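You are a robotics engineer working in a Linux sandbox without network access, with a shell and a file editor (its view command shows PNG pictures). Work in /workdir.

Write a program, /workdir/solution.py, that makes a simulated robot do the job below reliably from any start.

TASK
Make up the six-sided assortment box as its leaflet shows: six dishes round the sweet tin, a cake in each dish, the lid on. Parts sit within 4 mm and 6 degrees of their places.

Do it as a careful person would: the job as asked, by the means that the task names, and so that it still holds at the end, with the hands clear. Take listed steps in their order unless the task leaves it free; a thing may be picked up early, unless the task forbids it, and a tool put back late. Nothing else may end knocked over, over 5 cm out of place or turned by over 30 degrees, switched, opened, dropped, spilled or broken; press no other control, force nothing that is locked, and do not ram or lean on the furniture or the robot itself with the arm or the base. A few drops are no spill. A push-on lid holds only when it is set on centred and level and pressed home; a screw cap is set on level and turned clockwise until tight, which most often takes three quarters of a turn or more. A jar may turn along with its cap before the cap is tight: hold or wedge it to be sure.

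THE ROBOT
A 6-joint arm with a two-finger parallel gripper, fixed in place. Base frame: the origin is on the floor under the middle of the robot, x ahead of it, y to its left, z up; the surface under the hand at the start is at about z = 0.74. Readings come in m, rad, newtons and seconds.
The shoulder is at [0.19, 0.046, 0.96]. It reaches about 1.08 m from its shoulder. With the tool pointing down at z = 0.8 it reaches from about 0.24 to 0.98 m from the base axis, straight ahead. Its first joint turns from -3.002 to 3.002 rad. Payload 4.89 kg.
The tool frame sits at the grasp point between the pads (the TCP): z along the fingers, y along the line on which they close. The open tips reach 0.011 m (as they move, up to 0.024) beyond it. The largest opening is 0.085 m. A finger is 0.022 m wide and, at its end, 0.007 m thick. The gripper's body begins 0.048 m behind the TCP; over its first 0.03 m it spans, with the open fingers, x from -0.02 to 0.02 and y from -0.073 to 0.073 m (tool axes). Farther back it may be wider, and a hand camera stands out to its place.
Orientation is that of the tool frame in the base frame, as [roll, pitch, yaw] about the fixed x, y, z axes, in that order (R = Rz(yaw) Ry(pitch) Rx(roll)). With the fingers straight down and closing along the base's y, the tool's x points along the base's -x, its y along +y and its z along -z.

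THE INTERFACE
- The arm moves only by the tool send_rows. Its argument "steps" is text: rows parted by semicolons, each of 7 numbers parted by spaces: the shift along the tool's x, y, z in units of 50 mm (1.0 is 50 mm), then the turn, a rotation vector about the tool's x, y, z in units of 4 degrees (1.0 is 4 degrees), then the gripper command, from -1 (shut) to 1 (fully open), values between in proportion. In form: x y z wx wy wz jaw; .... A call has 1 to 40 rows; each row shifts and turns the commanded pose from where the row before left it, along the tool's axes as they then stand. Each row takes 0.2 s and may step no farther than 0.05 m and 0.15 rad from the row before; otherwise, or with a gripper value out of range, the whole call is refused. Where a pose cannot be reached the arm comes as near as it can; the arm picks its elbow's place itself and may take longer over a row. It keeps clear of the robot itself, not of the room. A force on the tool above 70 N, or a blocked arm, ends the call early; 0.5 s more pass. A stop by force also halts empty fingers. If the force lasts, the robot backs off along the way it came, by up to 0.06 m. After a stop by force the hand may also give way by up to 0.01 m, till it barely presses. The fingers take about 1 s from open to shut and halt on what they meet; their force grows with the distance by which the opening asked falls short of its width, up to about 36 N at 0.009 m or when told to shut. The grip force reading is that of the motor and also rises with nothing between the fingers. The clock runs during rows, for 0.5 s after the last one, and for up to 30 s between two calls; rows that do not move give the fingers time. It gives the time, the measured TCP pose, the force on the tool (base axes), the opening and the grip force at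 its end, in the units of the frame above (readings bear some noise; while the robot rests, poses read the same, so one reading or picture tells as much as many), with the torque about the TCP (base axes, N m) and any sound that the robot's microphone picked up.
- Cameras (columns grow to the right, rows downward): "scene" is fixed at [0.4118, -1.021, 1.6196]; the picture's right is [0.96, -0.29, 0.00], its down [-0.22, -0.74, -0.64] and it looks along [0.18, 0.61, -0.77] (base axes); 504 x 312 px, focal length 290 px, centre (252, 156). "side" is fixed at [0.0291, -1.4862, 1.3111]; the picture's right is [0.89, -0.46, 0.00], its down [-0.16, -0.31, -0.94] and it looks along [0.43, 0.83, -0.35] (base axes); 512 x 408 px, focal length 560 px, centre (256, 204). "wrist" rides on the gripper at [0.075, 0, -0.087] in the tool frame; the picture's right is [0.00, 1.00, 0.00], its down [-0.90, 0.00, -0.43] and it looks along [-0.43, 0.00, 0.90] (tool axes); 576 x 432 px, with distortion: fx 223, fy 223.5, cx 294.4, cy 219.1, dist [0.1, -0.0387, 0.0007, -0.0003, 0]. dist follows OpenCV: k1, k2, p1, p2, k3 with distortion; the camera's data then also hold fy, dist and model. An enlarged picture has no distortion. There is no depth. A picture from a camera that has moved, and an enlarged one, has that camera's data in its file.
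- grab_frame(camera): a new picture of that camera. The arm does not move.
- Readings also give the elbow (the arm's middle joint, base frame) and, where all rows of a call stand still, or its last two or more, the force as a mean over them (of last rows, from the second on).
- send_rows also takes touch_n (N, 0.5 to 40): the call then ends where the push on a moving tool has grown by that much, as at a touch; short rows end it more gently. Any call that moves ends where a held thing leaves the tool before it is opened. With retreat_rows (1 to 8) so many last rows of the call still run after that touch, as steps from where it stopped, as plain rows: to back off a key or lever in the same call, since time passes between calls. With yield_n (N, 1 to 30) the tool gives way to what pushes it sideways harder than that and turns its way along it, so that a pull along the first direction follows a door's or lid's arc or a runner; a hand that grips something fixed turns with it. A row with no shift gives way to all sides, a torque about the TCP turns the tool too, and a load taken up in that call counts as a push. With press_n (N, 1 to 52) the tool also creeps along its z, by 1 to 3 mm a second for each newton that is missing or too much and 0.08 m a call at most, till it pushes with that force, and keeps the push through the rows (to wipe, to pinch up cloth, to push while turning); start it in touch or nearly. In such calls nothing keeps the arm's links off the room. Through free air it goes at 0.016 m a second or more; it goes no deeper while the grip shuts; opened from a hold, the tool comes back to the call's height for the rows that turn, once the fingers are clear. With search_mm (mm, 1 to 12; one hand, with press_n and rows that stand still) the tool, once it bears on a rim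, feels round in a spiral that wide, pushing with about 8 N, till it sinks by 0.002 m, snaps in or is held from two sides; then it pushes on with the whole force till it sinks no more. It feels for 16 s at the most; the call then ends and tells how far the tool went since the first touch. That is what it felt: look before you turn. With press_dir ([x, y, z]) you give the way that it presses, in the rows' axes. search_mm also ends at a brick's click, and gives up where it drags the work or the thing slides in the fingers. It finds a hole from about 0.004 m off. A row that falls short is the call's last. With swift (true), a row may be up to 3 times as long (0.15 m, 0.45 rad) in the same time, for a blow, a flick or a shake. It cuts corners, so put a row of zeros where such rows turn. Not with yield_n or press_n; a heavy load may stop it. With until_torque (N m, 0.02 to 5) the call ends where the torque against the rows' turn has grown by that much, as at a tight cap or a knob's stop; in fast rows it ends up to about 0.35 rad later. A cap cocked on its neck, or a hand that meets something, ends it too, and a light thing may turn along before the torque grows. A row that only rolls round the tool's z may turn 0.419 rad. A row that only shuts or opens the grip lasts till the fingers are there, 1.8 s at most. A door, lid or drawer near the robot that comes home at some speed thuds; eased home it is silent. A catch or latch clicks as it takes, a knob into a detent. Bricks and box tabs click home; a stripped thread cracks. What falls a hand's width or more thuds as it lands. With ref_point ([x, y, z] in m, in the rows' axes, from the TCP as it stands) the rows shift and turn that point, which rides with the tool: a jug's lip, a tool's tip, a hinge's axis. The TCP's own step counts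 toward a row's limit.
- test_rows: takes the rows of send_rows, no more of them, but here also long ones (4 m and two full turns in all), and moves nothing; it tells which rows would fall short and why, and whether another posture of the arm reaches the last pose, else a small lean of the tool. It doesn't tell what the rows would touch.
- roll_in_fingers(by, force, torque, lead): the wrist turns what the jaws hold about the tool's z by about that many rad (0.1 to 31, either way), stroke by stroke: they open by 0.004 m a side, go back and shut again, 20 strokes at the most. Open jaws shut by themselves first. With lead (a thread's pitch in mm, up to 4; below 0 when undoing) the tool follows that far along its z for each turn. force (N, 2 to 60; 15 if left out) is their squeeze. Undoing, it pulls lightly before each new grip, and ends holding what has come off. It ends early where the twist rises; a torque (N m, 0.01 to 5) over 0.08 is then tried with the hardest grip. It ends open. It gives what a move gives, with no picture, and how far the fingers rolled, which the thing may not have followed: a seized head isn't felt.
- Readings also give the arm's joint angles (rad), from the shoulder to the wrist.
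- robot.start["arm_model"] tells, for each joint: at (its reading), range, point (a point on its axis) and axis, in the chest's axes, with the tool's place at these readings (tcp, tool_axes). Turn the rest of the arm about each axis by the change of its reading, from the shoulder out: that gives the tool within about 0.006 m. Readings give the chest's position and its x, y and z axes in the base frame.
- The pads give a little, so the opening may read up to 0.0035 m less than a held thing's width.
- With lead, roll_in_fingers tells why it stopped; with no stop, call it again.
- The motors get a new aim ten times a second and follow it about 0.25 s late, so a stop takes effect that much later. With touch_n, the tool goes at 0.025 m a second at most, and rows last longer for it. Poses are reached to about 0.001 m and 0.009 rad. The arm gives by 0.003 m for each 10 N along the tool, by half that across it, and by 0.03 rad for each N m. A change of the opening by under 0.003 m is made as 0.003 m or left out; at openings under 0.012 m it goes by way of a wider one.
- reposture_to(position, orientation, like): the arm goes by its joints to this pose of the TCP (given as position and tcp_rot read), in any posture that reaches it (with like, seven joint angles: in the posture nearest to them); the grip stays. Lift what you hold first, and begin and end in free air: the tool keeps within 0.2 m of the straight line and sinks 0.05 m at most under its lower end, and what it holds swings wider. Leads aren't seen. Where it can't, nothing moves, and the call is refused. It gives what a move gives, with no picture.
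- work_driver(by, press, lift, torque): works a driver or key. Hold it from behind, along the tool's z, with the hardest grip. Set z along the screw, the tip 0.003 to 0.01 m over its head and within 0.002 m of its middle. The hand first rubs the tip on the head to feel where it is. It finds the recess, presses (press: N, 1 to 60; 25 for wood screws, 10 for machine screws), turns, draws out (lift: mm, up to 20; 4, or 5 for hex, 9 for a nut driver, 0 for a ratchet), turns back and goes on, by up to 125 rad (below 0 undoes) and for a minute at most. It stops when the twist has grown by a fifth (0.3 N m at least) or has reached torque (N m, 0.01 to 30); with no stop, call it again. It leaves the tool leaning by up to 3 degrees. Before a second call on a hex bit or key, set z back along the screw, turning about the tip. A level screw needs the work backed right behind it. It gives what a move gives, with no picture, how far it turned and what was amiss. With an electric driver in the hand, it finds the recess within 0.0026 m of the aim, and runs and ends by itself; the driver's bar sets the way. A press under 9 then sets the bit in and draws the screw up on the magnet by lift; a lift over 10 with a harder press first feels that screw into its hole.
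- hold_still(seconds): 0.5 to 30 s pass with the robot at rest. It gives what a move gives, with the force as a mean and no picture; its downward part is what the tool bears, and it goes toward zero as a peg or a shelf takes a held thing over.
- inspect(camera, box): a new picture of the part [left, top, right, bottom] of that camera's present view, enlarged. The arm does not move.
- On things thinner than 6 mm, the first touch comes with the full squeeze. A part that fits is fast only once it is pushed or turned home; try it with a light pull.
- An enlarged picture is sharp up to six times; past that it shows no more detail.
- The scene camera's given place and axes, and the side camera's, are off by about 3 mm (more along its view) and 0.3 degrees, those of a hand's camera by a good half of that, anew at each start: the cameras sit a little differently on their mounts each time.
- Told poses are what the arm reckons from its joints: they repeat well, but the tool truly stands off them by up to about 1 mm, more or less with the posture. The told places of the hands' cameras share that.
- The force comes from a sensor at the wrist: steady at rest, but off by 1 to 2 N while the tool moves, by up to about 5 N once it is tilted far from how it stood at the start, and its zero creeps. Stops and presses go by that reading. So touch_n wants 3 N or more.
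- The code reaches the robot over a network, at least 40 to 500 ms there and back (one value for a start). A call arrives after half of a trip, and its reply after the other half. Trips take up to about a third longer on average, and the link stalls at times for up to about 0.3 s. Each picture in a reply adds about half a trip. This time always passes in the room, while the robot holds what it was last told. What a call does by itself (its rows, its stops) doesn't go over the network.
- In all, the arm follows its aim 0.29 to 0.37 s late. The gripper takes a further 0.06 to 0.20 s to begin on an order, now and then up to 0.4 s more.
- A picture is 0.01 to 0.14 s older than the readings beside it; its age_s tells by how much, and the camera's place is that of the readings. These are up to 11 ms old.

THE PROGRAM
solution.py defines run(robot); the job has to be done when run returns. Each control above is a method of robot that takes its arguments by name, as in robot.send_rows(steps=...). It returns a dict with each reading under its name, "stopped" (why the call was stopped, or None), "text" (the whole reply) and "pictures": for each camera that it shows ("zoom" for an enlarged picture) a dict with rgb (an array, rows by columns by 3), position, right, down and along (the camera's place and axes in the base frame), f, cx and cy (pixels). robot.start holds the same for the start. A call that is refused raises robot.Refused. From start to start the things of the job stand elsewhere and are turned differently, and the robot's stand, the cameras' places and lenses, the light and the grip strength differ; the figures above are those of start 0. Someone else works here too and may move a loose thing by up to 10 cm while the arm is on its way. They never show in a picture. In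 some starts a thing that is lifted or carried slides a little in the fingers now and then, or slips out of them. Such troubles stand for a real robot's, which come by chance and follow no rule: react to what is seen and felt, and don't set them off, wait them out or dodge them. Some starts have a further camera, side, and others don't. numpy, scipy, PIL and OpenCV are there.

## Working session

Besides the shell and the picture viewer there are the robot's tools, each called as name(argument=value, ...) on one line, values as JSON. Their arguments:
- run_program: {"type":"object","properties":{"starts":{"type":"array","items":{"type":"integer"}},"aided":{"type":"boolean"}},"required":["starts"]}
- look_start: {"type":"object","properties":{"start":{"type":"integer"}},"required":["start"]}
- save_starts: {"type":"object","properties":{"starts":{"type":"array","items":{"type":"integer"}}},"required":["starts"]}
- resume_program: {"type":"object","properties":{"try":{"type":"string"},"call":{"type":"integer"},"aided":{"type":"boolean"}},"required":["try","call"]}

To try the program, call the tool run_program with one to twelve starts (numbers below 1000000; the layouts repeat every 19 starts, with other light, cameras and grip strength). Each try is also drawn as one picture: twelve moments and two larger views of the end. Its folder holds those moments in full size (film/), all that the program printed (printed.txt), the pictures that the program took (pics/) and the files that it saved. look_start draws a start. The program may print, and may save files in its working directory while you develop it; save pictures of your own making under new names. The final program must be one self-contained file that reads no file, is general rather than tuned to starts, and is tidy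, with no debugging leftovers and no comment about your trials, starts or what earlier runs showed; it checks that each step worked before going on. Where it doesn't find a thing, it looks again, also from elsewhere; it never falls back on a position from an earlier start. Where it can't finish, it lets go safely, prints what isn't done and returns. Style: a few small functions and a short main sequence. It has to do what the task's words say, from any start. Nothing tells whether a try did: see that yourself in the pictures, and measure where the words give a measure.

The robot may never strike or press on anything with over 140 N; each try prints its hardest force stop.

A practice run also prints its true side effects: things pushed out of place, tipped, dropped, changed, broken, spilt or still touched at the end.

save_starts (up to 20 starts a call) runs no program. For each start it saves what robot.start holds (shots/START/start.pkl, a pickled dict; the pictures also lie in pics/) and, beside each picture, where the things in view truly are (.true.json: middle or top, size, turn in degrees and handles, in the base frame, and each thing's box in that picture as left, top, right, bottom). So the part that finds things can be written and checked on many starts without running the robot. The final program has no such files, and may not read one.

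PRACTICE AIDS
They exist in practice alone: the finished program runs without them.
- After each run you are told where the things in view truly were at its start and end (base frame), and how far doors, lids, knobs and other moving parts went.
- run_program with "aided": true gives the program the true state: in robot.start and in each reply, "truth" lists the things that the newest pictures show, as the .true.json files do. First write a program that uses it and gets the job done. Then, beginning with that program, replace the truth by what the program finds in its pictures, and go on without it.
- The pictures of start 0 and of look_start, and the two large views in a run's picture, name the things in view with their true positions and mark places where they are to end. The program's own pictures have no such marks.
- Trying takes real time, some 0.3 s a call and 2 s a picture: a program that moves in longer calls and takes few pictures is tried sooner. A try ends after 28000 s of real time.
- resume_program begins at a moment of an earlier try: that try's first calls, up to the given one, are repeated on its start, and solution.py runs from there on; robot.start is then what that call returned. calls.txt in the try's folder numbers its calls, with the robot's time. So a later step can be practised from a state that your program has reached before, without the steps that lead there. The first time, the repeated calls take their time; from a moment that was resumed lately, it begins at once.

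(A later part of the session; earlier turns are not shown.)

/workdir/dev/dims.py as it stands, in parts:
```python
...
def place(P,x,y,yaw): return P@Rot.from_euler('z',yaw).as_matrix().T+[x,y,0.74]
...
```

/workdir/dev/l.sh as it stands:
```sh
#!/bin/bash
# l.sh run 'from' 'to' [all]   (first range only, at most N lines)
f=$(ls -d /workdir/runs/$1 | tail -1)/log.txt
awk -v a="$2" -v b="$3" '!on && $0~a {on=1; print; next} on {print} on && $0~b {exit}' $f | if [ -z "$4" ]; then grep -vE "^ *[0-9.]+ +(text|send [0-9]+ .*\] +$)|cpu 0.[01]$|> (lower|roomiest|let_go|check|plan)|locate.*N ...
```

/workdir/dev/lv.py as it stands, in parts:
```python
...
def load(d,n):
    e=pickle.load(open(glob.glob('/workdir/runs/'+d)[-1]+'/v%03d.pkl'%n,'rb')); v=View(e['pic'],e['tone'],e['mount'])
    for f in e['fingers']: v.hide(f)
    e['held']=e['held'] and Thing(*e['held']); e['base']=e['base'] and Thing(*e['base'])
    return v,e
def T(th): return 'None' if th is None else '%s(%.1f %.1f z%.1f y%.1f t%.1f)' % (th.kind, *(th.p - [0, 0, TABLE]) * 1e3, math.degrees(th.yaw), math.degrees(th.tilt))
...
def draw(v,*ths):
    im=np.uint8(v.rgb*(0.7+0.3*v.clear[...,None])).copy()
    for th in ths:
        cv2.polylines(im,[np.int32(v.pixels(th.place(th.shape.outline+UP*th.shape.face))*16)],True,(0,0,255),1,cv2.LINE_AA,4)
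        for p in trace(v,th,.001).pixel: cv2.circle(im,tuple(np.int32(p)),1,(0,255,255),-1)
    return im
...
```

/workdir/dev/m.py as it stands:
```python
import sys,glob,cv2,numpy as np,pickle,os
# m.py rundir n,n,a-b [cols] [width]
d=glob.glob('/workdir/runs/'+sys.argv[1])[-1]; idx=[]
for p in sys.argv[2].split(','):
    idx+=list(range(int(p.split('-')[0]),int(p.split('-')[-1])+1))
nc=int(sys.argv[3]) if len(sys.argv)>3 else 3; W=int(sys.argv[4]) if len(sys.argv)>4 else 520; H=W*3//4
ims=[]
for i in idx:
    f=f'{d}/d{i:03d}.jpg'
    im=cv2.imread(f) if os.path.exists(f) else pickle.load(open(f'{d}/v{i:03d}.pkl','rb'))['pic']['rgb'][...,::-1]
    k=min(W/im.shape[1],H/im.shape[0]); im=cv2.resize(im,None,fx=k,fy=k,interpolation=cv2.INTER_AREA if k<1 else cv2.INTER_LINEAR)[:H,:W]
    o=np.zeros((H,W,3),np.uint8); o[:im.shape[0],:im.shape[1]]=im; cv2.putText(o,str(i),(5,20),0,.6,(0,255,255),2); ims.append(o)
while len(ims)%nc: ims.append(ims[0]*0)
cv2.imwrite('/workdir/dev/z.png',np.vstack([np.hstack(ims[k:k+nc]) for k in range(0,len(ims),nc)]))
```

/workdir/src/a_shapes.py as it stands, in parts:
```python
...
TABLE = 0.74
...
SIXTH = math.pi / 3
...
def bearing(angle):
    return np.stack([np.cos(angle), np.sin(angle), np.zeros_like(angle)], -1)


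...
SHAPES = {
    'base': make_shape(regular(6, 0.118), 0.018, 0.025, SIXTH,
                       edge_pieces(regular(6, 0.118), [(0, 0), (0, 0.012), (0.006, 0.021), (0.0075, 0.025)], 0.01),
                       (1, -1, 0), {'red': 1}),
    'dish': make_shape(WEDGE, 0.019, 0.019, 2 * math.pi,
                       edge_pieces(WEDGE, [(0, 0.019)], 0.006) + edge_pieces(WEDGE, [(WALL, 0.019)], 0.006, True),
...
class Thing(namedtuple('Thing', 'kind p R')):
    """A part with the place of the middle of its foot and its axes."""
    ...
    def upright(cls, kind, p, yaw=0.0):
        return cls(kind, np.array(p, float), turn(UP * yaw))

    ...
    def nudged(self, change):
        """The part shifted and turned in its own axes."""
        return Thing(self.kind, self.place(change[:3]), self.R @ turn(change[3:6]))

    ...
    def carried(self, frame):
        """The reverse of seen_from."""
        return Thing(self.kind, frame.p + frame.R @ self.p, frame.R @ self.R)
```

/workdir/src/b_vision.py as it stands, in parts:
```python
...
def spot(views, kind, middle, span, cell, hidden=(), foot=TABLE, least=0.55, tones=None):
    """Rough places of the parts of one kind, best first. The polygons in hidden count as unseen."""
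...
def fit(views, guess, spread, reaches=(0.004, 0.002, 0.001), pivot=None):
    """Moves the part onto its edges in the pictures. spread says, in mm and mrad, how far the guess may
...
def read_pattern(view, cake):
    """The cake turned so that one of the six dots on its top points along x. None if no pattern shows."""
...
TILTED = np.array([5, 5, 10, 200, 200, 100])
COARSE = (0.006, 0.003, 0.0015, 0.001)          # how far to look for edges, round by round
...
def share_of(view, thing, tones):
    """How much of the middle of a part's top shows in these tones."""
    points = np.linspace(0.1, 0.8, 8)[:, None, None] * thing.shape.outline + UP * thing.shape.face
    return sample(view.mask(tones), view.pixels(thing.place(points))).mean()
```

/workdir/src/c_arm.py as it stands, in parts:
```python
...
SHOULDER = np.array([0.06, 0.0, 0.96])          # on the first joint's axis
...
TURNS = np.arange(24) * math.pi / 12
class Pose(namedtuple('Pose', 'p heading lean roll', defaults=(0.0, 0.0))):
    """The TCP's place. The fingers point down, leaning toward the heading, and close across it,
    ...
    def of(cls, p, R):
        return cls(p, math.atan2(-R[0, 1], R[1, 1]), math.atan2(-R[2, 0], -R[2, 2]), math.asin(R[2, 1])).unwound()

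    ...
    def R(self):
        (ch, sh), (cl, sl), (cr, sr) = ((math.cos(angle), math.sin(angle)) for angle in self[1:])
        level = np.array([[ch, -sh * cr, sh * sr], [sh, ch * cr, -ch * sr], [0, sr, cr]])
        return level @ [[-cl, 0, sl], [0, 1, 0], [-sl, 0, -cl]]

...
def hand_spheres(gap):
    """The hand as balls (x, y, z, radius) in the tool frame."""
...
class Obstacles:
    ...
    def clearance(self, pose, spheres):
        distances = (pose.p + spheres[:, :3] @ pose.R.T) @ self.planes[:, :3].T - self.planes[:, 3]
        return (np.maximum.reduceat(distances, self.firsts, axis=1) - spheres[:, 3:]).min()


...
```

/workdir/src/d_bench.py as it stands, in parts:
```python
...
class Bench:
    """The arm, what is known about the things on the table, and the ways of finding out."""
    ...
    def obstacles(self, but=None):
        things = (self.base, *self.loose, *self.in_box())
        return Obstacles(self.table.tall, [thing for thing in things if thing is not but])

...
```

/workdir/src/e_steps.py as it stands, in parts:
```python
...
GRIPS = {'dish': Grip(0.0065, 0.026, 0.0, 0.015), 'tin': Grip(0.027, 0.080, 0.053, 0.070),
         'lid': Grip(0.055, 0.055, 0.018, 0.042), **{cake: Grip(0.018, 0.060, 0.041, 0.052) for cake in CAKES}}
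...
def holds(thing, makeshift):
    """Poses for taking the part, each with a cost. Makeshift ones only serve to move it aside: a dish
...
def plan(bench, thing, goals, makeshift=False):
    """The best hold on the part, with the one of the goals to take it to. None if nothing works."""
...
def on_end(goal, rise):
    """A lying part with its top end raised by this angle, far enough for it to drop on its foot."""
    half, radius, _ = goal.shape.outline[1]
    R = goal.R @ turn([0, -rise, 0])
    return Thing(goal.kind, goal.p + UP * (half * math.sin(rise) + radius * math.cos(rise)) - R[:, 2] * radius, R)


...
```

```bash
cd /workdir && N=120 W=190 dev/l.sh '032_start28' '> move_in 9' 'zzzz'
```

```text
 731.9 > move_in 9
 731.9 > examine taro(473.3 -361.8 z0.0 y0.0 t0.0)
 739.2 settle#142 settled taro(472.3 -362.8 z0.0 y0.0 t0.0) -> taro(472.3 -362.5 z0.0 y9.0 t0.0) 1.00 1.00 1.00 1.00 1.00 1.00 1.00 1.00 1.00
 739.2 < examine taro(472.3 -362.5 z0.0 y9.0 t0.0) cpu 0.5
 739.2 < plan ([472 -363 z40.4 h-1.57 l-0.00 r0.00], taro(833.0 -136.6 z8.0 y0.7 t0.0)) cpu 0.2
 739.2 > pick_up taro(472.3 -362.5 z0.0 y9.0 t0.0) [472 -363 z40.4 h-1.57 l-0.00 r0.00]
 742.9 fit#144 pick_up taro(472.0 -362.6 z-0.5 y9.0 t0.0) q1.00 d [-0.2 -0. -0.5] [0. 0. 0.]
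 745.3 send 7 [472 -363 z39.9 h-1.57 l-0.00 r0.00] gap 60/60.4 F0.1 err [ 0.6 -0. -0.2] [ 2. 3.6 -3.8] f [ 0.7 -0.3 0.2] T 
 747.2 send 1 [472 -363 z39.9 h-1.57 l-0.00 r0.00] gap 41/41.5 F0.7 err [ 0.6 -0. -0.6] [ 2. -3.6 3.2] f [ 0.5 -0.4 -0.1] STOP stopped in row 1: the held thing left the tool;  
 750.0 > seat taro(-37.5 65.0 z-732.0 y-0.0 t0.0) 9
 754.4 DROP taro(834.5 -138.1 z35.6 y0.6 t0.3)
 754.4 ! seat the move was stopped: forced drop
 754.4 ! move_in the move was stopped: forced drop
 754.4 > free_hand
 758.9 > review
 763.5 fit#148 refind_base base(871.2 -200.9 z0.0 y0.7 t0.0) q0.94 d [-0. 0.2 0. ] [ 0. 0. -0.]
 763.5 settle#148 review tin(871.3 -200.3 z5.0 y0.4 t0.0) -> tin(871.1 -200.2 z5.0 y0.4 t0.0) 1.00 0.83 0.83 0.83 0.83 0.73 0.77 0.77 0.83
 763.5 < review . cpu 1.2
 763.5 > move_in 9
 763.5 > examine taro(834.5 -138.3 z8.0 y0.6 t0.0)
 769.1 settle#150 settled taro(790.5 -180.3 z8.0 y0.0 t0.0) -> None 1.00 0.59 0.59 0.89 0.89 0.93 0.86 0.82
 769.1 fit#150 best_turn lying taro(790.1 -180.0 z8.0 y89.3 t0.0) q0.50 d [-3.7 0.4 0. ] [ 0. 0. -0.7]
 769.1 fit#150 best_turn lying taro(788.2 -181.0 z8.0 y129.9 t0.0) q0.27 d [-2.9 4.3 0. ] [0. 0. 9.9]
 769.1 fit#150 best_turn lying taro(787.7 -181.4 z8.0 y156.1 t0.0) q0.59 d [-0.2 5.7 0. ] [0. 0. 6.1]
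 769.1 fit#150 best_turn lying taro(787.2 -180.8 z8.0 y166.6 t0.0) q0.41 d [3.3 4.4 0. ] [ 0. 0. -13.4]
 769.1 fit#150 best_turn lying taro(792.8 -180.1 z8.0 y-149.6 t0.0) q0.40 d [-0.2 4.5 0. ] [0. 0. 0.4]
 769.1 fit#150 best_turn lying taro(792.3 -177.3 z8.0 y-117.4 t0.0) q0.42 d [-0.1 2. 0. ] [0. 0. 2.6]
 769.1 fit#150 best_turn lying taro(790.2 -176.4 z8.0 y-86.5 t0.0) q0.52 d [ 0. -0.3 0. ] [0. 0. 3.5]
 769.1 fit#150 best_turn lying taro(787.1 -177.4 z8.0 y-61.5 t0.0) q0.37 d [-0.7 -3.4 0. ] [ 0. 0. -1.5]
 769.1 fit#150 best_turn lying taro(789.8 -179.2 z8.0 y-29.1 t0.0) q0.20 d [ 0.9 -2.8 0. ] [0. 0. 0.9]
 769.1 fit#150 best_turn lying taro(791.5 -182.0 z8.0 y1.3 t0.0) q0.61 d [ 1. -5.7 0. ] [0. 0. 1.3]
 769.1 fit#150 best_turn lying taro(791.6 -181.1 z8.0 y22.7 t0.0) q0.50 d [-1.3 -4.7 0. ] [ 0. 0. -7.3]
 769.1 fit#150 best_turn lying taro(790.5 -179.3 z8.0 y66.6 t0.0) q0.41 d [-2.6 -1.5 0. ] [0. 0. 6.6]
 769.1 settle#150 settled lying taro(791.5 -182.0 z8.0 y1.3 t0.0) -> None 0.33 0.61 0.61 0.61 0.69 0.73 0.65 0.29
 769.1 fit#150 best_turn lying taro(769.0 -185.7 z8.0 y110.8 t0.0) q0.04 d [-1.4 -0.1 0. ] [0. 0. 0.8]
 769.1 fit#150 best_turn lying taro(773.9 -189.6 z8.0 y134.8 t0.0) q0.14 d [-7.5 0.5 0. ] [ 0. 0. -5.2]
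 769.1 fit#150 best_turn lying taro(767.3 -185.3 z8.0 y172.7 t0.0) q0.17 d [1. 1.1 0. ] [0. 0. 2.7]
 769.1 fit#150 best_turn lying taro(768.5 -184.3 z8.0 y-160.0 t0.0) q0.00 d [0. 0. 0.] [0. 0. 0.]
 769.1 fit#150 best_turn lying taro(768.5 -184.3 z8.0 y-130.0 t0.0) q0.00 d [0. 0. 0.] [0. 0. 0.]
 769.1 fit#150 best_turn lying taro(766.8 -184.1 z8.0 y-100.0 t0.0) q0.10 d [ 0. -1.7 0. ] [0. 0. 0.]
 769.1 fit#150 best_turn lying taro(771.6 -183.0 z8.0 y-68.0 t0.0) q0.00 d [-0.2 3.4 0. ] [0. 0. 2.]
 769.1 fit#150 best_turn lying taro(775.8 -176.9 z8.0 y-38.0 t0.0) q0.26 d [ 0.8 10.5 0. ] [0. 0. 2.]
 769.1 fit#150 best_turn lying taro(768.8 -181.5 z8.0 y-6.5 t0.0) q0.19 d [-0.2 2.9 0. ] [0. 0. 3.5]
 769.1 fit#150 best_turn lying taro(780.7 -186.7 z8.0 y27.6 t0.0) q0.29 d [10.7 -6.4 0. ] [0. 0. 7.6]
 769.1 fit#150 best_turn lying taro(769.3 -184.5 z8.0 y49.5 t0.0) q0.04 d [ 0.5 -0.8 0. ] [ 0. 0. -0.5]
 769.1 fit#150 best_turn lying taro(768.8 -181.8 z8.0 y81.4 t0.0) q0.07 d [2.6 0.1 0. ] [0. 0. 1.4]
 769.1 settle#150 settled lying taro(775.8 -176.9 z8.0 y-38.0 t0.0) -> None 0.10 0.26 0.31 0.31 0.29 0.43 0.31 0.14
 777.2 settle#152 settled taro(789.5 -181.3 z8.0 y0.0 t0.0) -> None 0.79 0.54 0.56 0.88 0.90 0.90 0.90 0.65
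 777.2 fit#152 best_turn lying taro(789.3 -183.4 z8.0 y48.2 t0.0) q0.38 d [6.9 0.1 0. ] [0. 0. 3.2]
 777.2 fit#152 best_turn lying taro(789.7 -182.8 z8.0 y79.9 t0.0) q0.38 d [ 6.7 -3.7 0. ] [0. 0. 4.9]
 777.2 fit#152 best_turn lying taro(789.4 -185.0 z8.0 y105.0 t0.0) q0.31 d [ 1.9 -5.6 0. ] [ 0. 0. -0.]
 777.2 fit#152 best_turn lying taro(789.7 -184.5 z8.0 y138.8 t0.0) q0.44 d [-1. -6.5 0. ] [0. 0. 3.8]
 777.2 fit#152 best_turn lying taro(788.1 -183.0 z8.0 y169.2 t0.0) q0.47 d [-2.1 -6.1 0. ] [0. 0. 4.2]
 777.2 fit#152 best_turn lying taro(785.8 -183.7 z8.0 y-178.0 t0.0) q0.34 d [-2.5 -4.2 0. ] [ 0. 0. -13.]
 777.2 fit#152 best_turn lying taro(790.0 -182.8 z8.0 y-123.7 t0.0) q0.34 d [-7.8 0.1 0. ] [ 0. 0. 11.3]
 777.2 fit#152 best_turn lying taro(787.5 -182.0 z8.0 y-105.6 t0.0) q0.47 d [-6.9 1.3 0. ] [ 0. 0. -0.6]
 777.2 fit#152 best_turn lying taro(790.1 -181.7 z8.0 y-86.5 t0.0) q0.53 d [-4.9 7.2 0. ] [ 0. 0. -11.5]
 777.2 fit#152 best_turn lying taro(788.9 -184.7 z8.0 y-54.6 t0.0) q0.34 d [0.6 5.7 0. ] [ 0. 0. -9.6]
 777.2 fit#152 best_turn lying taro(791.5 -183.8 z8.0 y-7.1 t0.0) q0.47 d [5.6 6.2 0. ] [0. 0. 7.9]
 777.2 fit#152 best_turn lying taro(792.0 -184.0 z8.0 y10.7 t0.0) q0.41 d [8.4 2.2 0. ] [ 0. 0. -4.3]
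 777.2 settle#152 settled lying taro(789.4 -185.0 z8.0 y105.0 t0.0) -> None 0.50 0.31 0.34 0.53 0.44 0.31 0.34 0.25
 777.2 fit#152 best_turn lying taro(876.3 -224.1 z8.0 y129.4 t0.0) q0.03 d [ 0.3 -0. 0. ] [ 0. 0. -0.6]
 777.2 fit#152 best_turn lying taro(873.7 -223.2 z8.0 y158.6 t0.0) q0.03 d [ 3. -0.1 0. ] [ 0. 0. -1.4]
 777.2 fit#152 best_turn lying taro(877.5 -224.2 z8.0 y-170.8 t0.0) q0.03 d [-1. 0. 0.] [ 0. 0. -0.8]
 777.2 fit#152 best_turn lying taro(874.5 -221.9 z8.0 y-141.6 t0.0) q0.06 d [-0.1 -3.1 0. ] [ 0. 0. -1.6]
 777.2 fit#152 best_turn lying taro(876.5 -224.3 z8.0 y-110.0 t0.0) q0.00 d [0. 0. 0.] [0. 0. 0.]
 777.2 fit#152 best_turn lying taro(876.5 -224.3 z8.0 y-80.0 t0.0) q0.00 d [0. 0. 0.] [0. 0. 0.]
 777.2 fit#152 best_turn lying taro(876.5 -224.3 z8.0 y-50.0 t0.0) q0.00 d [0. 0. 0.] [0. 0. 0.]
 777.2 fit#152 best_turn lying taro(876.5 -224.3 z8.0 y-20.0 t0.0) q0.00 d [0. 0. 0.] [0. 0. 0.]
 777.2 fit#152 best_turn lying taro(876.5 -224.3 z8.0 y10.0 t0.0) q0.00 d [0. 0. 0.] [0. 0. 0.]
 777.2 fit#152 best_turn lying taro(876.5 -224.3 z8.0 y40.0 t0.0) q0.00 d [0. 0. 0.] [0. 0. 0.]
 777.2 fit#152 best_turn lying taro(873.2 -223.2 z8.0 y71.5 t0.0) q0.06 d [-0.1 3.4 0. ] [0. 0. 1.5]
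 777.2 fit#152 best_turn lying taro(876.9 -226.6 z8.0 y101.8 t0.0) q0.03 d [-2.3 -0.1 0. ] [0. 0. 1.8]
 777.2 settle#152 settled lying taro(874.5 -221.9 z8.0 y-141.6 t0.0) -> None 0.00 0.06 0.06 0.06 0.06 0.03 0.03 0.00
 777.2 fit#152 best_turn lying taro(800.5 -170.3 z8.0 y45.0 t0.0) q0.00 d [0. 0. 0.] [0. 0. 0.]
 777.2 fit#152 best_turn lying taro(792.4 -183.1 z8.0 y73.1 t0.0) q0.41 d [-14.4 4.5 0. ] [ 0. 0. -1.9]
 777.2 fit#152 best_turn lying taro(791.5 -183.3 z8.0 y94.2 t0.0) q0.34 d [-10.2 12. 0. ] [ 0. 0. -10.8]
 777.2 fit#152 best_turn lying taro(801.0 -170.9 z8.0 y134.5 t0.0) q0.12 d [-0.8 0. 0. ] [ 0. 0. -0.5]
 777.2 fit#152 best_turn lying taro(797.7 -168.9 z8.0 y163.3 t0.0) q0.03 d [ 3. -0.7 0. ] [ 0. 0. -1.7]
 777.2 fit#152 best_turn lying taro(800.8 -182.5 z8.0 y-172.4 t0.0) q0.31 d [ 2.8 11.9 0. ] [ 0. 0. -7.4]
 777.2 fit#152 best_turn lying taro(802.9 -168.1 z8.0 y-133.3 t0.0) q0.12 d [-3.3 0.2 0. ] [0. 0. 1.7]
 777.2 fit#152 best_turn lying taro(797.2 -165.3 z8.0 y-107.7 t0.0) q0.12 d [-4. -4.5 0. ] [ 0. 0. -2.7]
 777.2 fit#152 best_turn lying taro(802.9 -177.2 z8.0 y-73.1 t0.0) q0.00 d [7.3 0.6 0. ] [0. 0. 1.9]
 777.2 fit#152 best_turn lying taro(805.5 -169.7 z8.0 y-41.7 t0.0) q0.06 d [3.1 4. 0. ] [0. 0. 3.3]
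 777.2 fit#152 best_turn lying taro(791.9 -183.6 z8.0 y-4.5 t0.0) q0.44 d [ -4.8 -15. 0. ] [ 0. 0. 10.5]
 777.2 fit#152 best_turn lying taro(794.3 -176.1 z8.0 y18.2 t0.0) q0.03 d [-7.5 -4. 0. ] [0. 0. 3.2]
 777.2 settle#152 settled lying taro(800.8 -182.5 z8.0 y-172.4 t0.0) -> None 0.38 0.34 0.38 0.38 0.38 0.50 0.41 0.19
 777.2 < examine None cpu 7.6
 777.2 > survey 0.0
 777.2 > review
 786.2 fit#154 refind_base base(871.1 -201.1 z0.0 y0.8 t0.0) q1.00 d [-0.1 -0.2 0. ] [0. 0. 0.1]
 786.2 settle#154 review tin(871.0 -200.4 z5.0 y0.5 t0.0) -> tin(870.8 -200.3 z5.0 y0.5 t0.0) 1.00 0.83 0.83 0.83 0.83 0.75 0.83 0.67 0.83
 786.2 < review . cpu 1.6
 805.6 settle#154 settled lotus(874.1 -191.1 z8.0 y0.0 t0.0) -> None 0.21 0.19 0.23 0.27 0.27 0.33 0.35 0.31 0.35
 805.6 settle#154 settled lotus(868.1 -211.1 z8.0 y0.0 t0.0) -> None 0.25 0.25 0.21 0.29 0.29 0.38 0.38 0.35
 805.6 fit#154 best_turn lying lotus(863.9 -221.7 z8.0 y44.8 t0.0) q0.09 d [0.1 4.7 0. ] [ 0. 0. -0.2]
 805.6 fit#154 best_turn lying lotus(870.4 -226.0 z8.0 y75.2 t0.0) q0.06 d [-0.1 -3.4 0. ] [0. 0. 0.2]
 805.6 fit#154 best_turn lying lotus(869.9 -224.2 z8.0 y103.0 t0.0) q0.03 d [ 0.1 -2.9 0. ] [ 0. 0. -2.]
 805.6 fit#154 best_turn lying lotus(868.2 -214.0 z8.0 y136.8 t0.0) q0.19 d [ 7.1 -8.6 0. ] [0. 0. 1.8]
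 805.6 fit#154 best_turn lying lotus(862.6 -220.7 z8.0 y165.1 t0.0) q0.03 d [ 5.5 -3.1 0. ] [0. 0. 0.1]
 805.6 fit#154 best_turn lying lotus(865.8 -215.5 z8.0 y-149.1 t0.0) q0.34 d [-1.2 -9.6 0. ] [ 0. 0. 15.9]
 805.6 fit#154 best_turn lying lotus(869.2 -217.9 z8.0 y-132.9 t0.0) q0.19 d [-6.6 -3.6 0. ] [0. 0. 2.1]
 805.6 fit#154 best_turn lying lotus(872.4 -214.8 z8.0 y-106.3 t0.0) q0.31 d [-11.3 2.5 0. ] [ 0. 0. -1.3]
 805.6 fit#154 best_turn lying lotus(866.7 -213.8 z8.0 y-86.6 t0.0) q0.25 d [-11. 2.6 0. ] [ 0. 0. -11.6]
 805.6 fit#154 best_turn lying lotus(864.1 -221.8 z8.0 y-43.3 t0.0) q0.06 d [-4.5 0.2 0. ] [0. 0. 1.7]
 805.6 fit#154 best_turn lying lotus(872.4 -226.8 z8.0 y-18.1 t0.0) q0.06 d [ 5.6 -0.3 0. ] [ 0. 0. -3.1]
 805.6 fit#154 best_turn lying lotus(868.7 -216.9 z8.0 y19.1 t0.0) q0.12 d [3.7 7.5 0. ] [0. 0. 4.1]
 805.6 settle#154 settled lying lotus(863.9 -221.7 z8.0 y44.8 t0.0) -> None 0.06 0.09 0.09 0.09 0.06 0.09 0.09 0.09
 805.6 fit#154 best_turn lying mung(863.9 -221.7 z8.0 y44.8 t0.0) q0.09 d [0.1 4.7 0. ] [ 0. 0. -0.2]
 805.6 fit#154 best_turn lying mung(870.4 -226.0 z8.0 y75.2 t0.0) q0.06 d [-0.1 -3.4 0. ] [0. 0. 0.2]
 805.6 fit#154 best_turn lying mung(869.9 -224.2 z8.0 y103.0 t0.0) q0.03 d [ 0.1 -2.9 0. ] [ 0. 0. -2.]
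 805.6 fit#154 best_turn lying mung(868.2 -214.0 z8.0 y136.8 t0.0) q0.19 d [ 7.1 -8.6 0. ] [0. 0. 1.8]
 805.6 fit#154 best_turn lying mung(862.6 -220.7 z8.0 y165.1 t0.0) q0.03 d [ 5.5 -3.1 0. ] [0. 0. 0.1]
 805.6 fit#154 best_turn lying mung(865.8 -215.5 z8.0 y-149.1 t0.0) q0.34 d [-1.2 -9.6 0. ] [ 0. 0. 15.9]
 805.6 fit#154 best_turn lying mung(869.2 -217.9 z8.0 y-132.9 t0.0) q0.19 d [-6.6 -3.6 0. ] [0. 0. 2.1]
 805.6 fit#154 best_turn lying mung(872.4 -214.8 z8.0 y-106.3 t0.0) q0.31 d [-11.3 2.5 0. ] [ 0. 0. -1.3]
 805.6 fit#154 best_turn lying mung(866.7 -213.8 z8.0 y-86.6 t0.0) q0.25 d [-11. 2.6 0. ] [ 0. 0. -11.6]
 805.6 fit#154 best_turn lying mung(864.1 -221.8 z8.0 y-43.3 t0.0) q0.06 d [-4.5 0.2 0. ] [0. 0. 1.7]
 805.6 fit#154 best_turn lying mung(872.4 -226.8 z8.0 y-18.1 t0.0) q0.06 d [ 5.6 -0.3 0. ] [ 0. 0. -3.1]
 805.6 fit#154 best_turn lying mung(868.7 -216.9 z8.0 y19.1 t0.0) q0.12 d [3.7 7.5 0. ] [0. 0. 4.1]
```

```bash
cd /workdir && sed -i 's/|locate\.\*None|/|locate.*None|best_turn|settled lying.*None|/' dev/l.sh && N=400 W=170 dev/l.sh '032_start28' '805.6 .*loose' 'zzzz' | grep -vE "None 0.[0-3]|review|refind" | head -48; python dev/m.py 032_start28 147,148,150,151,152,154 3 520
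```

```text
 805.6 loose lotus(559.8 -213.3 z0.0 y0.0 t0.0) mung(571.8 -288.3 z0.0 y0.0 t0.0) taro(667.8 -627.3 z0.0 y0.0 t0.0) lid(880.4 -485.2 z0.0 y28.9 t0.0) tall [([0.89, -0.8],
 805.6 > examine taro(667.8 -627.3 z0.0 y0.0 t0.0)
 827.0 settle#162 settled taro(668.8 -630.3 z0.0 y0.0 t0.0) -> taro(668.6 -630.0 z5.2 y51.0 t0.0) 1.00 0.69 0.69 1.00 1.00 1.00 1.00 1.00 1.00
 827.0 < examine taro(668.6 -630.0 z5.2 y51.0 t0.0) cpu 1.1
 827.0 < plan ([669 -630 z45.6 h1.83 l-0.00 r0.00], taro(832.8 -136.6 z8.0 y60.8 t0.0)) cpu 0.3
 827.0 > pick_up taro(668.6 -630.0 z5.2 y51.0 t0.0) [669 -630 z45.6 h1.83 l-0.00 r0.00]
 830.9 fit#164 pick_up taro(668.6 -630.0 z5.1 y51.0 t0.0) q1.00 d [-0. 0. -0.1] [0. 0. 0.]
 833.4 send 7 [669 -630 z45.5 h1.83 l0.00 r0.00] gap 60/60.0 F0.0 err [-0.8 0.4 0.2] [ 2.3 -1. -0. ] f [ 0.8 -0.7 0.3] T 
 837.4 > seat taro(-37.5 65.0 z-732.0 y60.0 t0.0) 9
 843.5 fit#166 seat base(871.1 -200.9 z0.0 y0.7 t0.0) q0.97 d [-0. 0.2 0. ] [ 0. 0. -0.]
 847.2 send 11 [832 -136 z48.6 h2.00 l0.00 r0.01] gap 41/41.5 F0.4 err [ 0.5 0.1 10.6] [ 5.8 -0.6 3.4] f [ 0.4 -0.5 0.8] T STOP stopped in row 9: the force on the tool ch
 850.0 fit#167 seat base(871.1 -201.0 z0.0 y0.7 t0.0) q0.97 d [ 0. -0.2 0. ] [ 0. 0. -0.]
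 853.6 send 11 [832 -136 z48.6 h2.00 l0.00 r0.01] gap 41/41.5 F0.6 err [ 0. 0.4 12.2] [ 6.8 2. -5.2] f [ 0.8 -0.7 0.2] T STOP stopped in row 8: the force on the tool chan
 856.3 fit#168 seat base(870.9 -200.8 z0.0 y0.7 t0.0) q0.97 d [-0.2 0.3 0. ] [0. 0. 0.]
 860.0 send 11 [832 -136 z48.6 h2.00 l0.00 r0.01] gap 41/41.5 F0.9 err [-0.3 0.3 11.7] [-2.9 6.4 -3.4] f [ 0.6 -0.4 0. ] T STOP stopped in row 8: the force on the tool ch
 862.8 fit#169 seat base(871.1 -200.9 z0.0 y0.7 t0.0) q0.97 d [ 0.2 -0.1 0. ] [0. 0. 0.]
 866.4 send 10 [832 -136 z48.6 h2.00 l0.00 r0.01] gap 41/41.5 F1.1 err [ 0.2 -0. 11.4] [-1.8 -0.8 0.5] f [ 0.7 -0.8 -0.3] T STOP stopped in row 8: the force on the tool c
 867.6 ! seat the taro does not go down into its place
 867.6 ! move_in the taro does not go down into its place
 867.6 > free_hand
 879.0 send 12 [668 -630 z45.7 h1.83 l0.00 r0.01] gap 41/41.5 F1.1 err [-0.3 0. -0.6] [-0.3 1. 2. ] f [ 0.8 -0.5 0.2] T 
 889.4 > move_in 9
 889.4 > examine taro(668.6 -630.0 z5.1 y51.0 t0.0)
 896.6 settle#174 settled taro(670.6 -633.0 z0.0 y0.0 t0.0) -> taro(670.6 -632.8 z5.9 y49.0 t0.0) 1.00 0.65 0.62 1.00 1.00 1.00 1.00 1.00 1.00
 896.6 < examine taro(670.6 -632.8 z5.9 y49.0 t0.0) cpu 0.9
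 896.6 < plan ([671 -633 z46.3 h1.83 l-0.00 r0.00], taro(832.8 -135.9 z8.0 y60.7 t0.0)) cpu 0.3
 896.6 > pick_up taro(670.6 -632.8 z5.9 y49.0 t0.0) [671 -633 z46.3 h1.83 l-0.00 r0.00]
 900.3 fit#176 pick_up taro(670.5 -632.8 z5.8 y49.0 t0.0) q1.00 d [-0.1 0.1 -0.1] [0. 0. 0.]
 902.7 send 7 [671 -633 z46.2 h1.83 l-0.00 r0.00] gap 60/60.4 F0.1 err [-0. -0.2 0.4] [ 2.3 -1. 2. ] f [ 0.8 -0.4 0.8] T 
 904.7 send 1 [671 -633 z46.2 h1.83 l-0.00 r0.00] gap 40/42.8 F0.8 err [-0. -0.2 0.6] [ 2.3 -1. 2. ] f [ 0.6 -0.4 0.7] STOP stopped in row 1: the held thing left the tool
 908.4 > seat taro(-37.5 65.0 z-732.0 y60.0 t0.0) 9
 914.4 send 25 [833 -136 z79.1 h2.04 l0.00 r-0.00] gap 40/40.4 F1.2 err [ 1.8 0.2 -1.5] [-4.9 0.9 -1.2] f [ 0.9 -0.5 1.9] STOP stopped in row 25: the held thing left the 
 914.4 ! seat the move was stopped: stopped in row 25: the held thing left the tool; 
 914.4 ! move_in the move was stopped: stopped in row 25: the held thing left the tool; 
 914.4 > free_hand
 925.8 send 12 [670 -633 z46.9 h1.83 l0.00 r-0.00] gap 40/40.4 F0.6 err [-0.3 -0.3 0.1] [-0.5 1.9 2. ] f [ 0.8 -0.3 0.1] T 
 936.2 > move_in 9
 936.2 > examine taro(670.5 -632.8 z5.8 y49.0 t0.0)
 943.8 settle#182 settled taro(670.5 -632.8 z0.0 y0.0 t0.0) -> taro(671.0 -632.9 z5.7 y49.0 t0.0) 1.00 0.69 0.67 1.00 1.00 1.00 1.00 1.00 1.00
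 943.8 < examine taro(671.0 -632.9 z5.7 y49.0 t0.0) cpu 0.7
 943.8 < plan ([671 -633 z46.1 h1.83 l-0.00 r0.00], taro(832.7 -135.8 z8.0 y60.7 t0.0)) cpu 0.2
 943.8 > pick_up taro(671.0 -632.9 z5.7 y49.0 t0.0) [671 -633 z46.1 h1.83 l-0.00 r0.00]
 947.1 fit#184 pick_up taro(670.8 -632.9 z5.2 y49.0 t0.0) q1.00 d [-0.1 0.1 -0.4] [0. 0. 0.]
 949.5 send 7 [671 -633 z45.7 h1.83 l0.00 r0.00] gap 60/60.4 F0.1 err [ 0.4 -0.1 -0.3] [2.8 8.6 5. ] f [ 0.9 -0.4 1. ] T 
 951.4 send 1 [671 -633 z45.7 h1.83 l0.00 r0.00] gap 40/40.4 F1.7 err [ 0.4 -0.1 -0.1] [2.8 8.6 5. ] f [ 0.9 -0.5 1.1] STOP stopped in row 1: the held thing left the tool
 954.1 > seat taro(-37.5 65.0 z-732.0 y60.0 t0.0) 9
 960.1 fit#186 seat base(871.1 -200.7 z0.0 y0.6 t0.0) q1.00 d [ 0.1 -0.4 0. ] [ 0. 0. -0.1]
 963.2 send 11 [833 -136 z48.5 h2.04 l0.01 r0.01] gap 40/40.4 F1.5 err [ 0.2 0.2 20.7] [ 1.8 -3.6 -4. ] f [ 0.7 -0.8 0.4] T STOP stopped in row 5: the force on the tool c
```

View /workdir/dev/z.png

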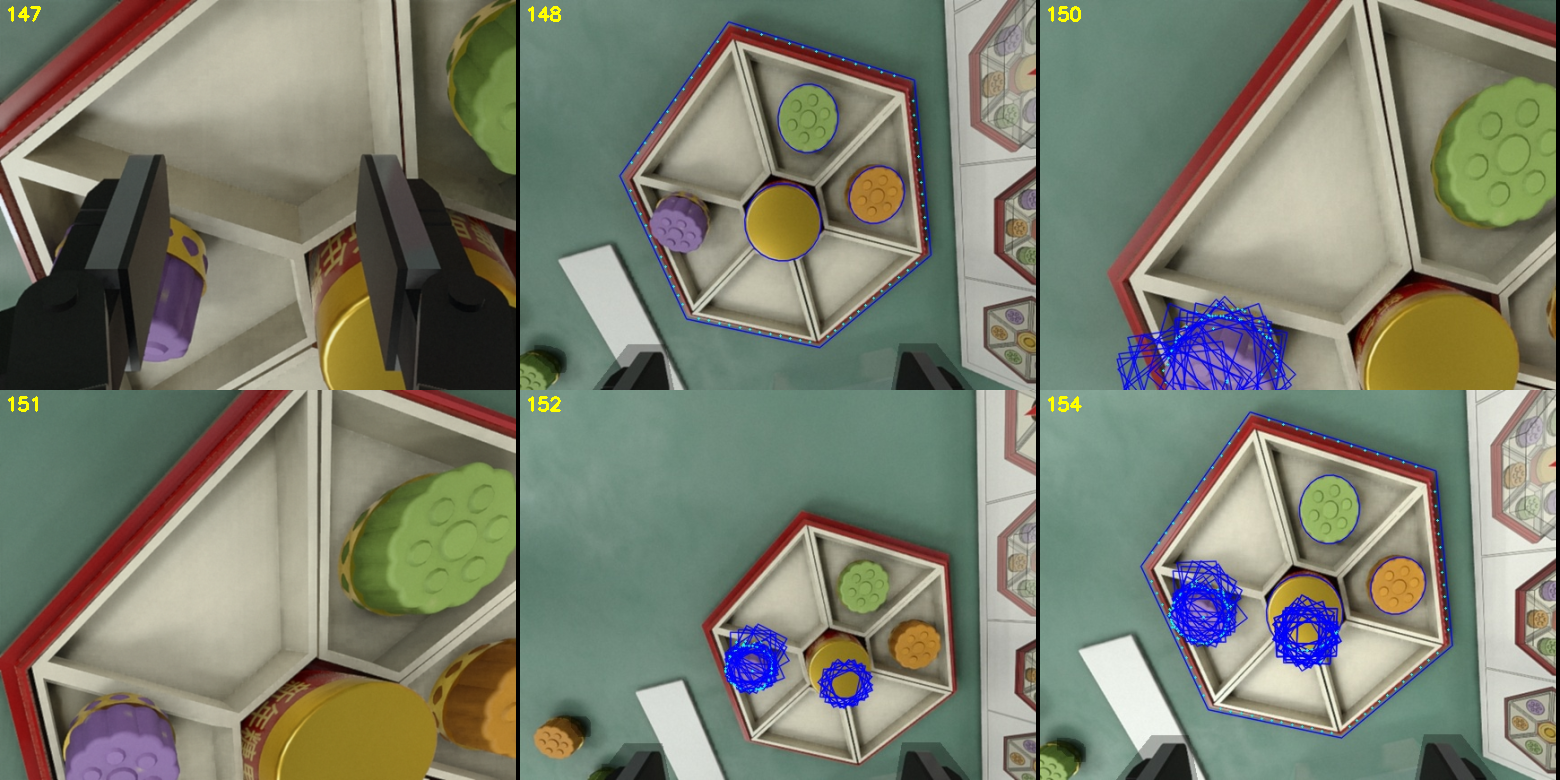

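```bash
cd /workdir && cat > /tmp/t.py <<'EOF'
exec(open('/workdir/dev/lv.py').read())
ims=[]
for n in (148,152,154):
    v,e=load('032_start28',n); w,_=load('032_start28',n+1); views=[v,w]
    tr=e['truth']; tr=tr['things'] if isinstance(tr,dict) else tr
    if n==148: print([t for t in tr if 'taro' in t['name']])
    g=spot(views[:1],'taro',(0.79,-0.18),0.05,0.001,[],TABLE+0.008,0.3)[0]
    face=g.shape.face
    res=[]
    for k,tilt in [(0,0)]+[(k,0.45) for k in range(6)]:
      for z in (0.005,):
        s=g.nudged([0,0,face+z,*(tilt*bearing(k*SIXTH))]).nudged([0,0,-face,0,0,0])
        th,q=fit(views,s,TILTED*[1,1,1,1,1,0],(0.008,*COARSE),s.nudged([0,0,face,0,0,0]))
        r=read_pattern(v,th)
        print(n,k,tilt,T(th),th.R[:,2]*100,'%.2f'%q,th.place([0,0,.015])*1e3,r is not None)
        res.append((q,k,th))
    ims+=[draw(v,max(res,key=lambda e:e[0])[2])]
EOF
python /tmp/t.py
```

```text
[{'name': 'taro cake', 'centre': [0.79, -0.181, 0.771], 'size': [0.044, 0.044, 0.03], 'yaw': -175.0, 'tilt': 25, 'foot_top_z': [0.744, 0.798]}, {'name': 'taro cake', 'centre': [0.668, -0.63, 0.761], 'size': [0.044, 0.044, 0.03], 'yaw': 141.0, 'tilt': 0, 'foot_top_z': [0.746, 0.776]}]
148 0 0 taro(792.9 -175.1 z16.5 y0.0 t23.5) [-18.7 -35.1  91.7] 1.00 [ 790.  -180.3  770.3] True
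148 0 0.45 taro(792.5 -174.5 z16.8 y-2.2 t24.5) [-16.8 -37.9  91. ] 1.00 [ 790.  -180.2  770.5] True
148 1 0.45 taro(780.5 -183.8 z17.2 y4.2 t27.0) [44.1 10.7 89.1] 0.90 [ 787.1 -182.2  770.5] False
148 2 0.45 taro(782.8 -186.7 z15.4 y0.4 t23.9) [33.5 22.7 91.4] 0.88 [ 787.8 -183.3  769.1] False
148 3 0.45 taro(787.1 -189.2 z15.7 y-1.4 t22.1) [10.7 36.  92.7] 0.92 [ 788.7 -183.8  769.6] False
148 4 0.45 taro(796.5 -187.9 z18.8 y-1.3 t28.3) [-35.1  31.7  88.1] 0.79 [ 791.2 -183.1  772. ] False
148 5 0.45 taro(793.2 -175.2 z16.9 y2.6 t23.6) [-20.3 -34.6  91.6] 1.00 [ 790.2 -180.4  770.6] True
152 0 0 taro(790.0 -190.0 z13.9 y0.0 t21.4) [ 0.  36.4 93.1] 0.90 [ 790.  -184.6  767.9] False
152 0 0.45 taro(793.1 -174.5 z17.4 y-2.5 t25.2) [-18.6 -38.4  90.5] 0.98 [ 790.3 -180.2  771. ] True
152 1 0.45 taro(780.8 -181.3 z16.3 y2.0 t27.8) [45.8 -8.5 88.5] 0.69 [ 787.7 -182.6  769.6] False
152 2 0.45 taro(783.9 -187.2 z16.2 y1.2 t22.4) [27.6 26.4 92.4] 0.79 [ 788.1 -183.2  770. ] False
152 3 0.45 taro(790.0 -190.8 z13.8 y0.0 t23.5) [-0.2 39.9 91.7] 0.88 [ 790.  -184.8  767.6] False
152 4 0.45 taro(791.3 -191.0 z13.6 y-4.1 t24.2) [-7.6 40.3 91.2] 0.88 [ 790.2 -185.   767.3] False
152 5 0.45 taro(793.1 -174.7 z17.2 y3.0 t24.9) [-19.3 -37.4  90.7] 0.98 [ 790.2 -180.3  770.8] True
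154 0 0 taro(792.1 -175.4 z16.1 y0.0 t22.6) [-16.4 -34.8  92.3] 1.00 [ 789.6 -180.6  770. ] True
154 0 0.45 taro(792.1 -174.8 z16.7 y-2.1 t24.3) [-15.8 -37.9  91.2] 0.98 [ 789.7 -180.5  770.3] True
154 1 0.45 taro(782.1 -181.7 z15.2 y2.4 t21.5) [36.6  0.1 93.1] 0.77 [ 787.6 -181.7  769.1] False
154 2 0.45 taro(782.9 -187.4 z15.5 y0.8 t23.7) [31.4 25.2 91.5] 0.88 [ 787.6 -183.6  769.2] False
154 3 0.45 taro(786.8 -189.5 z15.7 y-1.4 t22.3) [11.  36.4 92.5] 0.92 [ 788.5 -184.   769.6] False
154 4 0.45 taro(794.5 -189.3 z17.1 y-2.2 t27.5) [-28.7  36.1  88.7] 0.79 [ 790.2 -183.8  770.4] False
154 5 0.45 taro(792.6 -175.3 z16.6 y2.7 t23.4) [-18.7 -35.   91.8] 1.00 [ 789.8 -180.6  770.4] True
```

```bash
cd /workdir && cat > /tmp/t.py <<'EOF'
exec(open('/workdir/dev/lv.py').read())
import types
v,e=load('032_start28',148)
b=Bench.__new__(Bench); b.base=e['base']; b.packed={k:Thing(*x) for k,x in e['packed'].items() if k<6}
b.table=types.SimpleNamespace(tall=[]); b.arm=types.SimpleNamespace(pose=Pose.of(e['p'],e['R']))
print(T(b.base))
for name in ('tin','taro'):
  sh=SHAPES['lying '+name]
  for k in range(6):
   for rel in (0,90,180,270):
    n=b.base.yaw+k*SIXTH
    d=0.118+(sh.outline[1][1]-0.003 if rel%180 else sh.outline[1][0])
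    th=Thing.upright('lying '+name,b.base.p+d*bearing(n),n+math.radians(rel)); b.loose=[th]
    place=np.array([0.72,-0.42,TABLE])
    goals=[Thing.upright(th.kind,place,y) for y in th.yaw+TURNS[::2]]
    g=GRIPS[th.kind]; shutting = np.concatenate([hand_spheres(gap) for gap in np.linspace(g.shut, g.wide, 4)])
    o=b.obstacles(th)
    cl=max(o.clearance(t,shutting) for t,c in holds(th,True))
    r=[plan(b,th,[on_end(g,1.3) for g in goals]),plan(b,th,[on_end(g,1.0) for g in goals]),plan(b,th,[g for g in goals if g.R[:,0]@(SHOULDER-place)>0.2],True)]
    if not any(r) or k==0: print(name,k,rel,T(th),'cl %.1f'%(cl*1e3),[x is not None for x in r])
for n in (148,154):
  v,e=load('032_start28',n)
  for k in (6,7,8):
    p=Thing(*e['packed'][k]).carried(e['base']); print(p.kind,['%.2f'%share_of(v,p.nudged([0,d,0,0,0,0]),p.shape.tones) for d in (0,.004,.008,.012,.016,.02)])
EOF
python /tmp/t.py
```

```text
base(871.3 -201.1 z0.0 y0.7 t0.0)
tin 0 0 lying tin(1011.3 -199.3 z0.0 y0.7 t0.0) cl 15.8 [False, False, True]
tin 0 90 lying tin(1015.5 -199.3 z0.0 y90.7 t0.0) cl 4.6 [False, False, False]
tin 0 180 lying tin(1011.3 -199.3 z0.0 y-179.3 t0.0) cl 15.8 [True, True, True]
tin 0 270 lying tin(1015.5 -199.3 z0.0 y-89.3 t0.0) cl 4.6 [False, False, False]
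taro 0 0 lying taro(1004.3 -199.4 z0.0 y0.7 t0.0) cl 7.8 [False, False, True]
taro 0 90 lying taro(1007.5 -199.4 z0.0 y90.7 t0.0) cl -3.4 [False, False, False]
taro 0 180 lying taro(1004.3 -199.4 z0.0 y-179.3 t0.0) cl 7.8 [True, True, True]
taro 0 270 lying taro(1007.5 -199.4 z0.0 y-89.3 t0.0) cl -3.4 [False, False, False]
taro 1 90 lying taro(937.9 -82.3 z0.0 y150.7 t0.0) cl -3.4 [False, False, False]
taro 1 270 lying taro(937.9 -82.3 z0.0 y-29.3 t0.0) cl -3.4 [False, False, False]
taro 2 90 lying taro(801.7 -84.0 z0.0 y-149.3 t0.0) cl -3.4 [False, False, False]
taro 2 270 lying taro(801.7 -84.0 z0.0 y30.7 t0.0) cl -3.4 [False, False, False]
taro 3 90 lying taro(735.1 -202.8 z0.0 y-89.3 t0.0) cl -3.4 [False, False, False]
taro 3 270 lying taro(735.1 -202.8 z0.0 y90.7 t0.0) cl -3.4 [False, False, False]
taro 4 90 lying taro(804.7 -319.9 z0.0 y-29.3 t0.0) cl -3.4 [False, False, False]
taro 4 270 lying taro(804.7 -319.9 z0.0 y150.7 t0.0) cl -3.4 [False, False, False]
taro 5 90 lying taro(940.9 -318.2 z0.0 y30.7 t0.0) cl -3.4 [False, False, False]
taro 5 270 lying taro(940.9 -318.2 z0.0 y-149.3 t0.0) cl -3.4 [False, False, False]
tin ['1.00', '1.00', '0.97', '0.93', '0.89', '0.85']
lotus ['0.97', '0.97', '0.97', '0.89', '0.80', '0.65']
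mung ['1.00', '0.99', '0.91', '0.81', '0.68', '0.48']
tin ['1.00', '1.00', '0.97', '0.93', '0.89', '0.83']
lotus ['0.97', '0.97', '0.97', '0.89', '0.79', '0.66']
mung ['1.00', '1.00', '0.92', '0.82', '0.68', '0.49']
```

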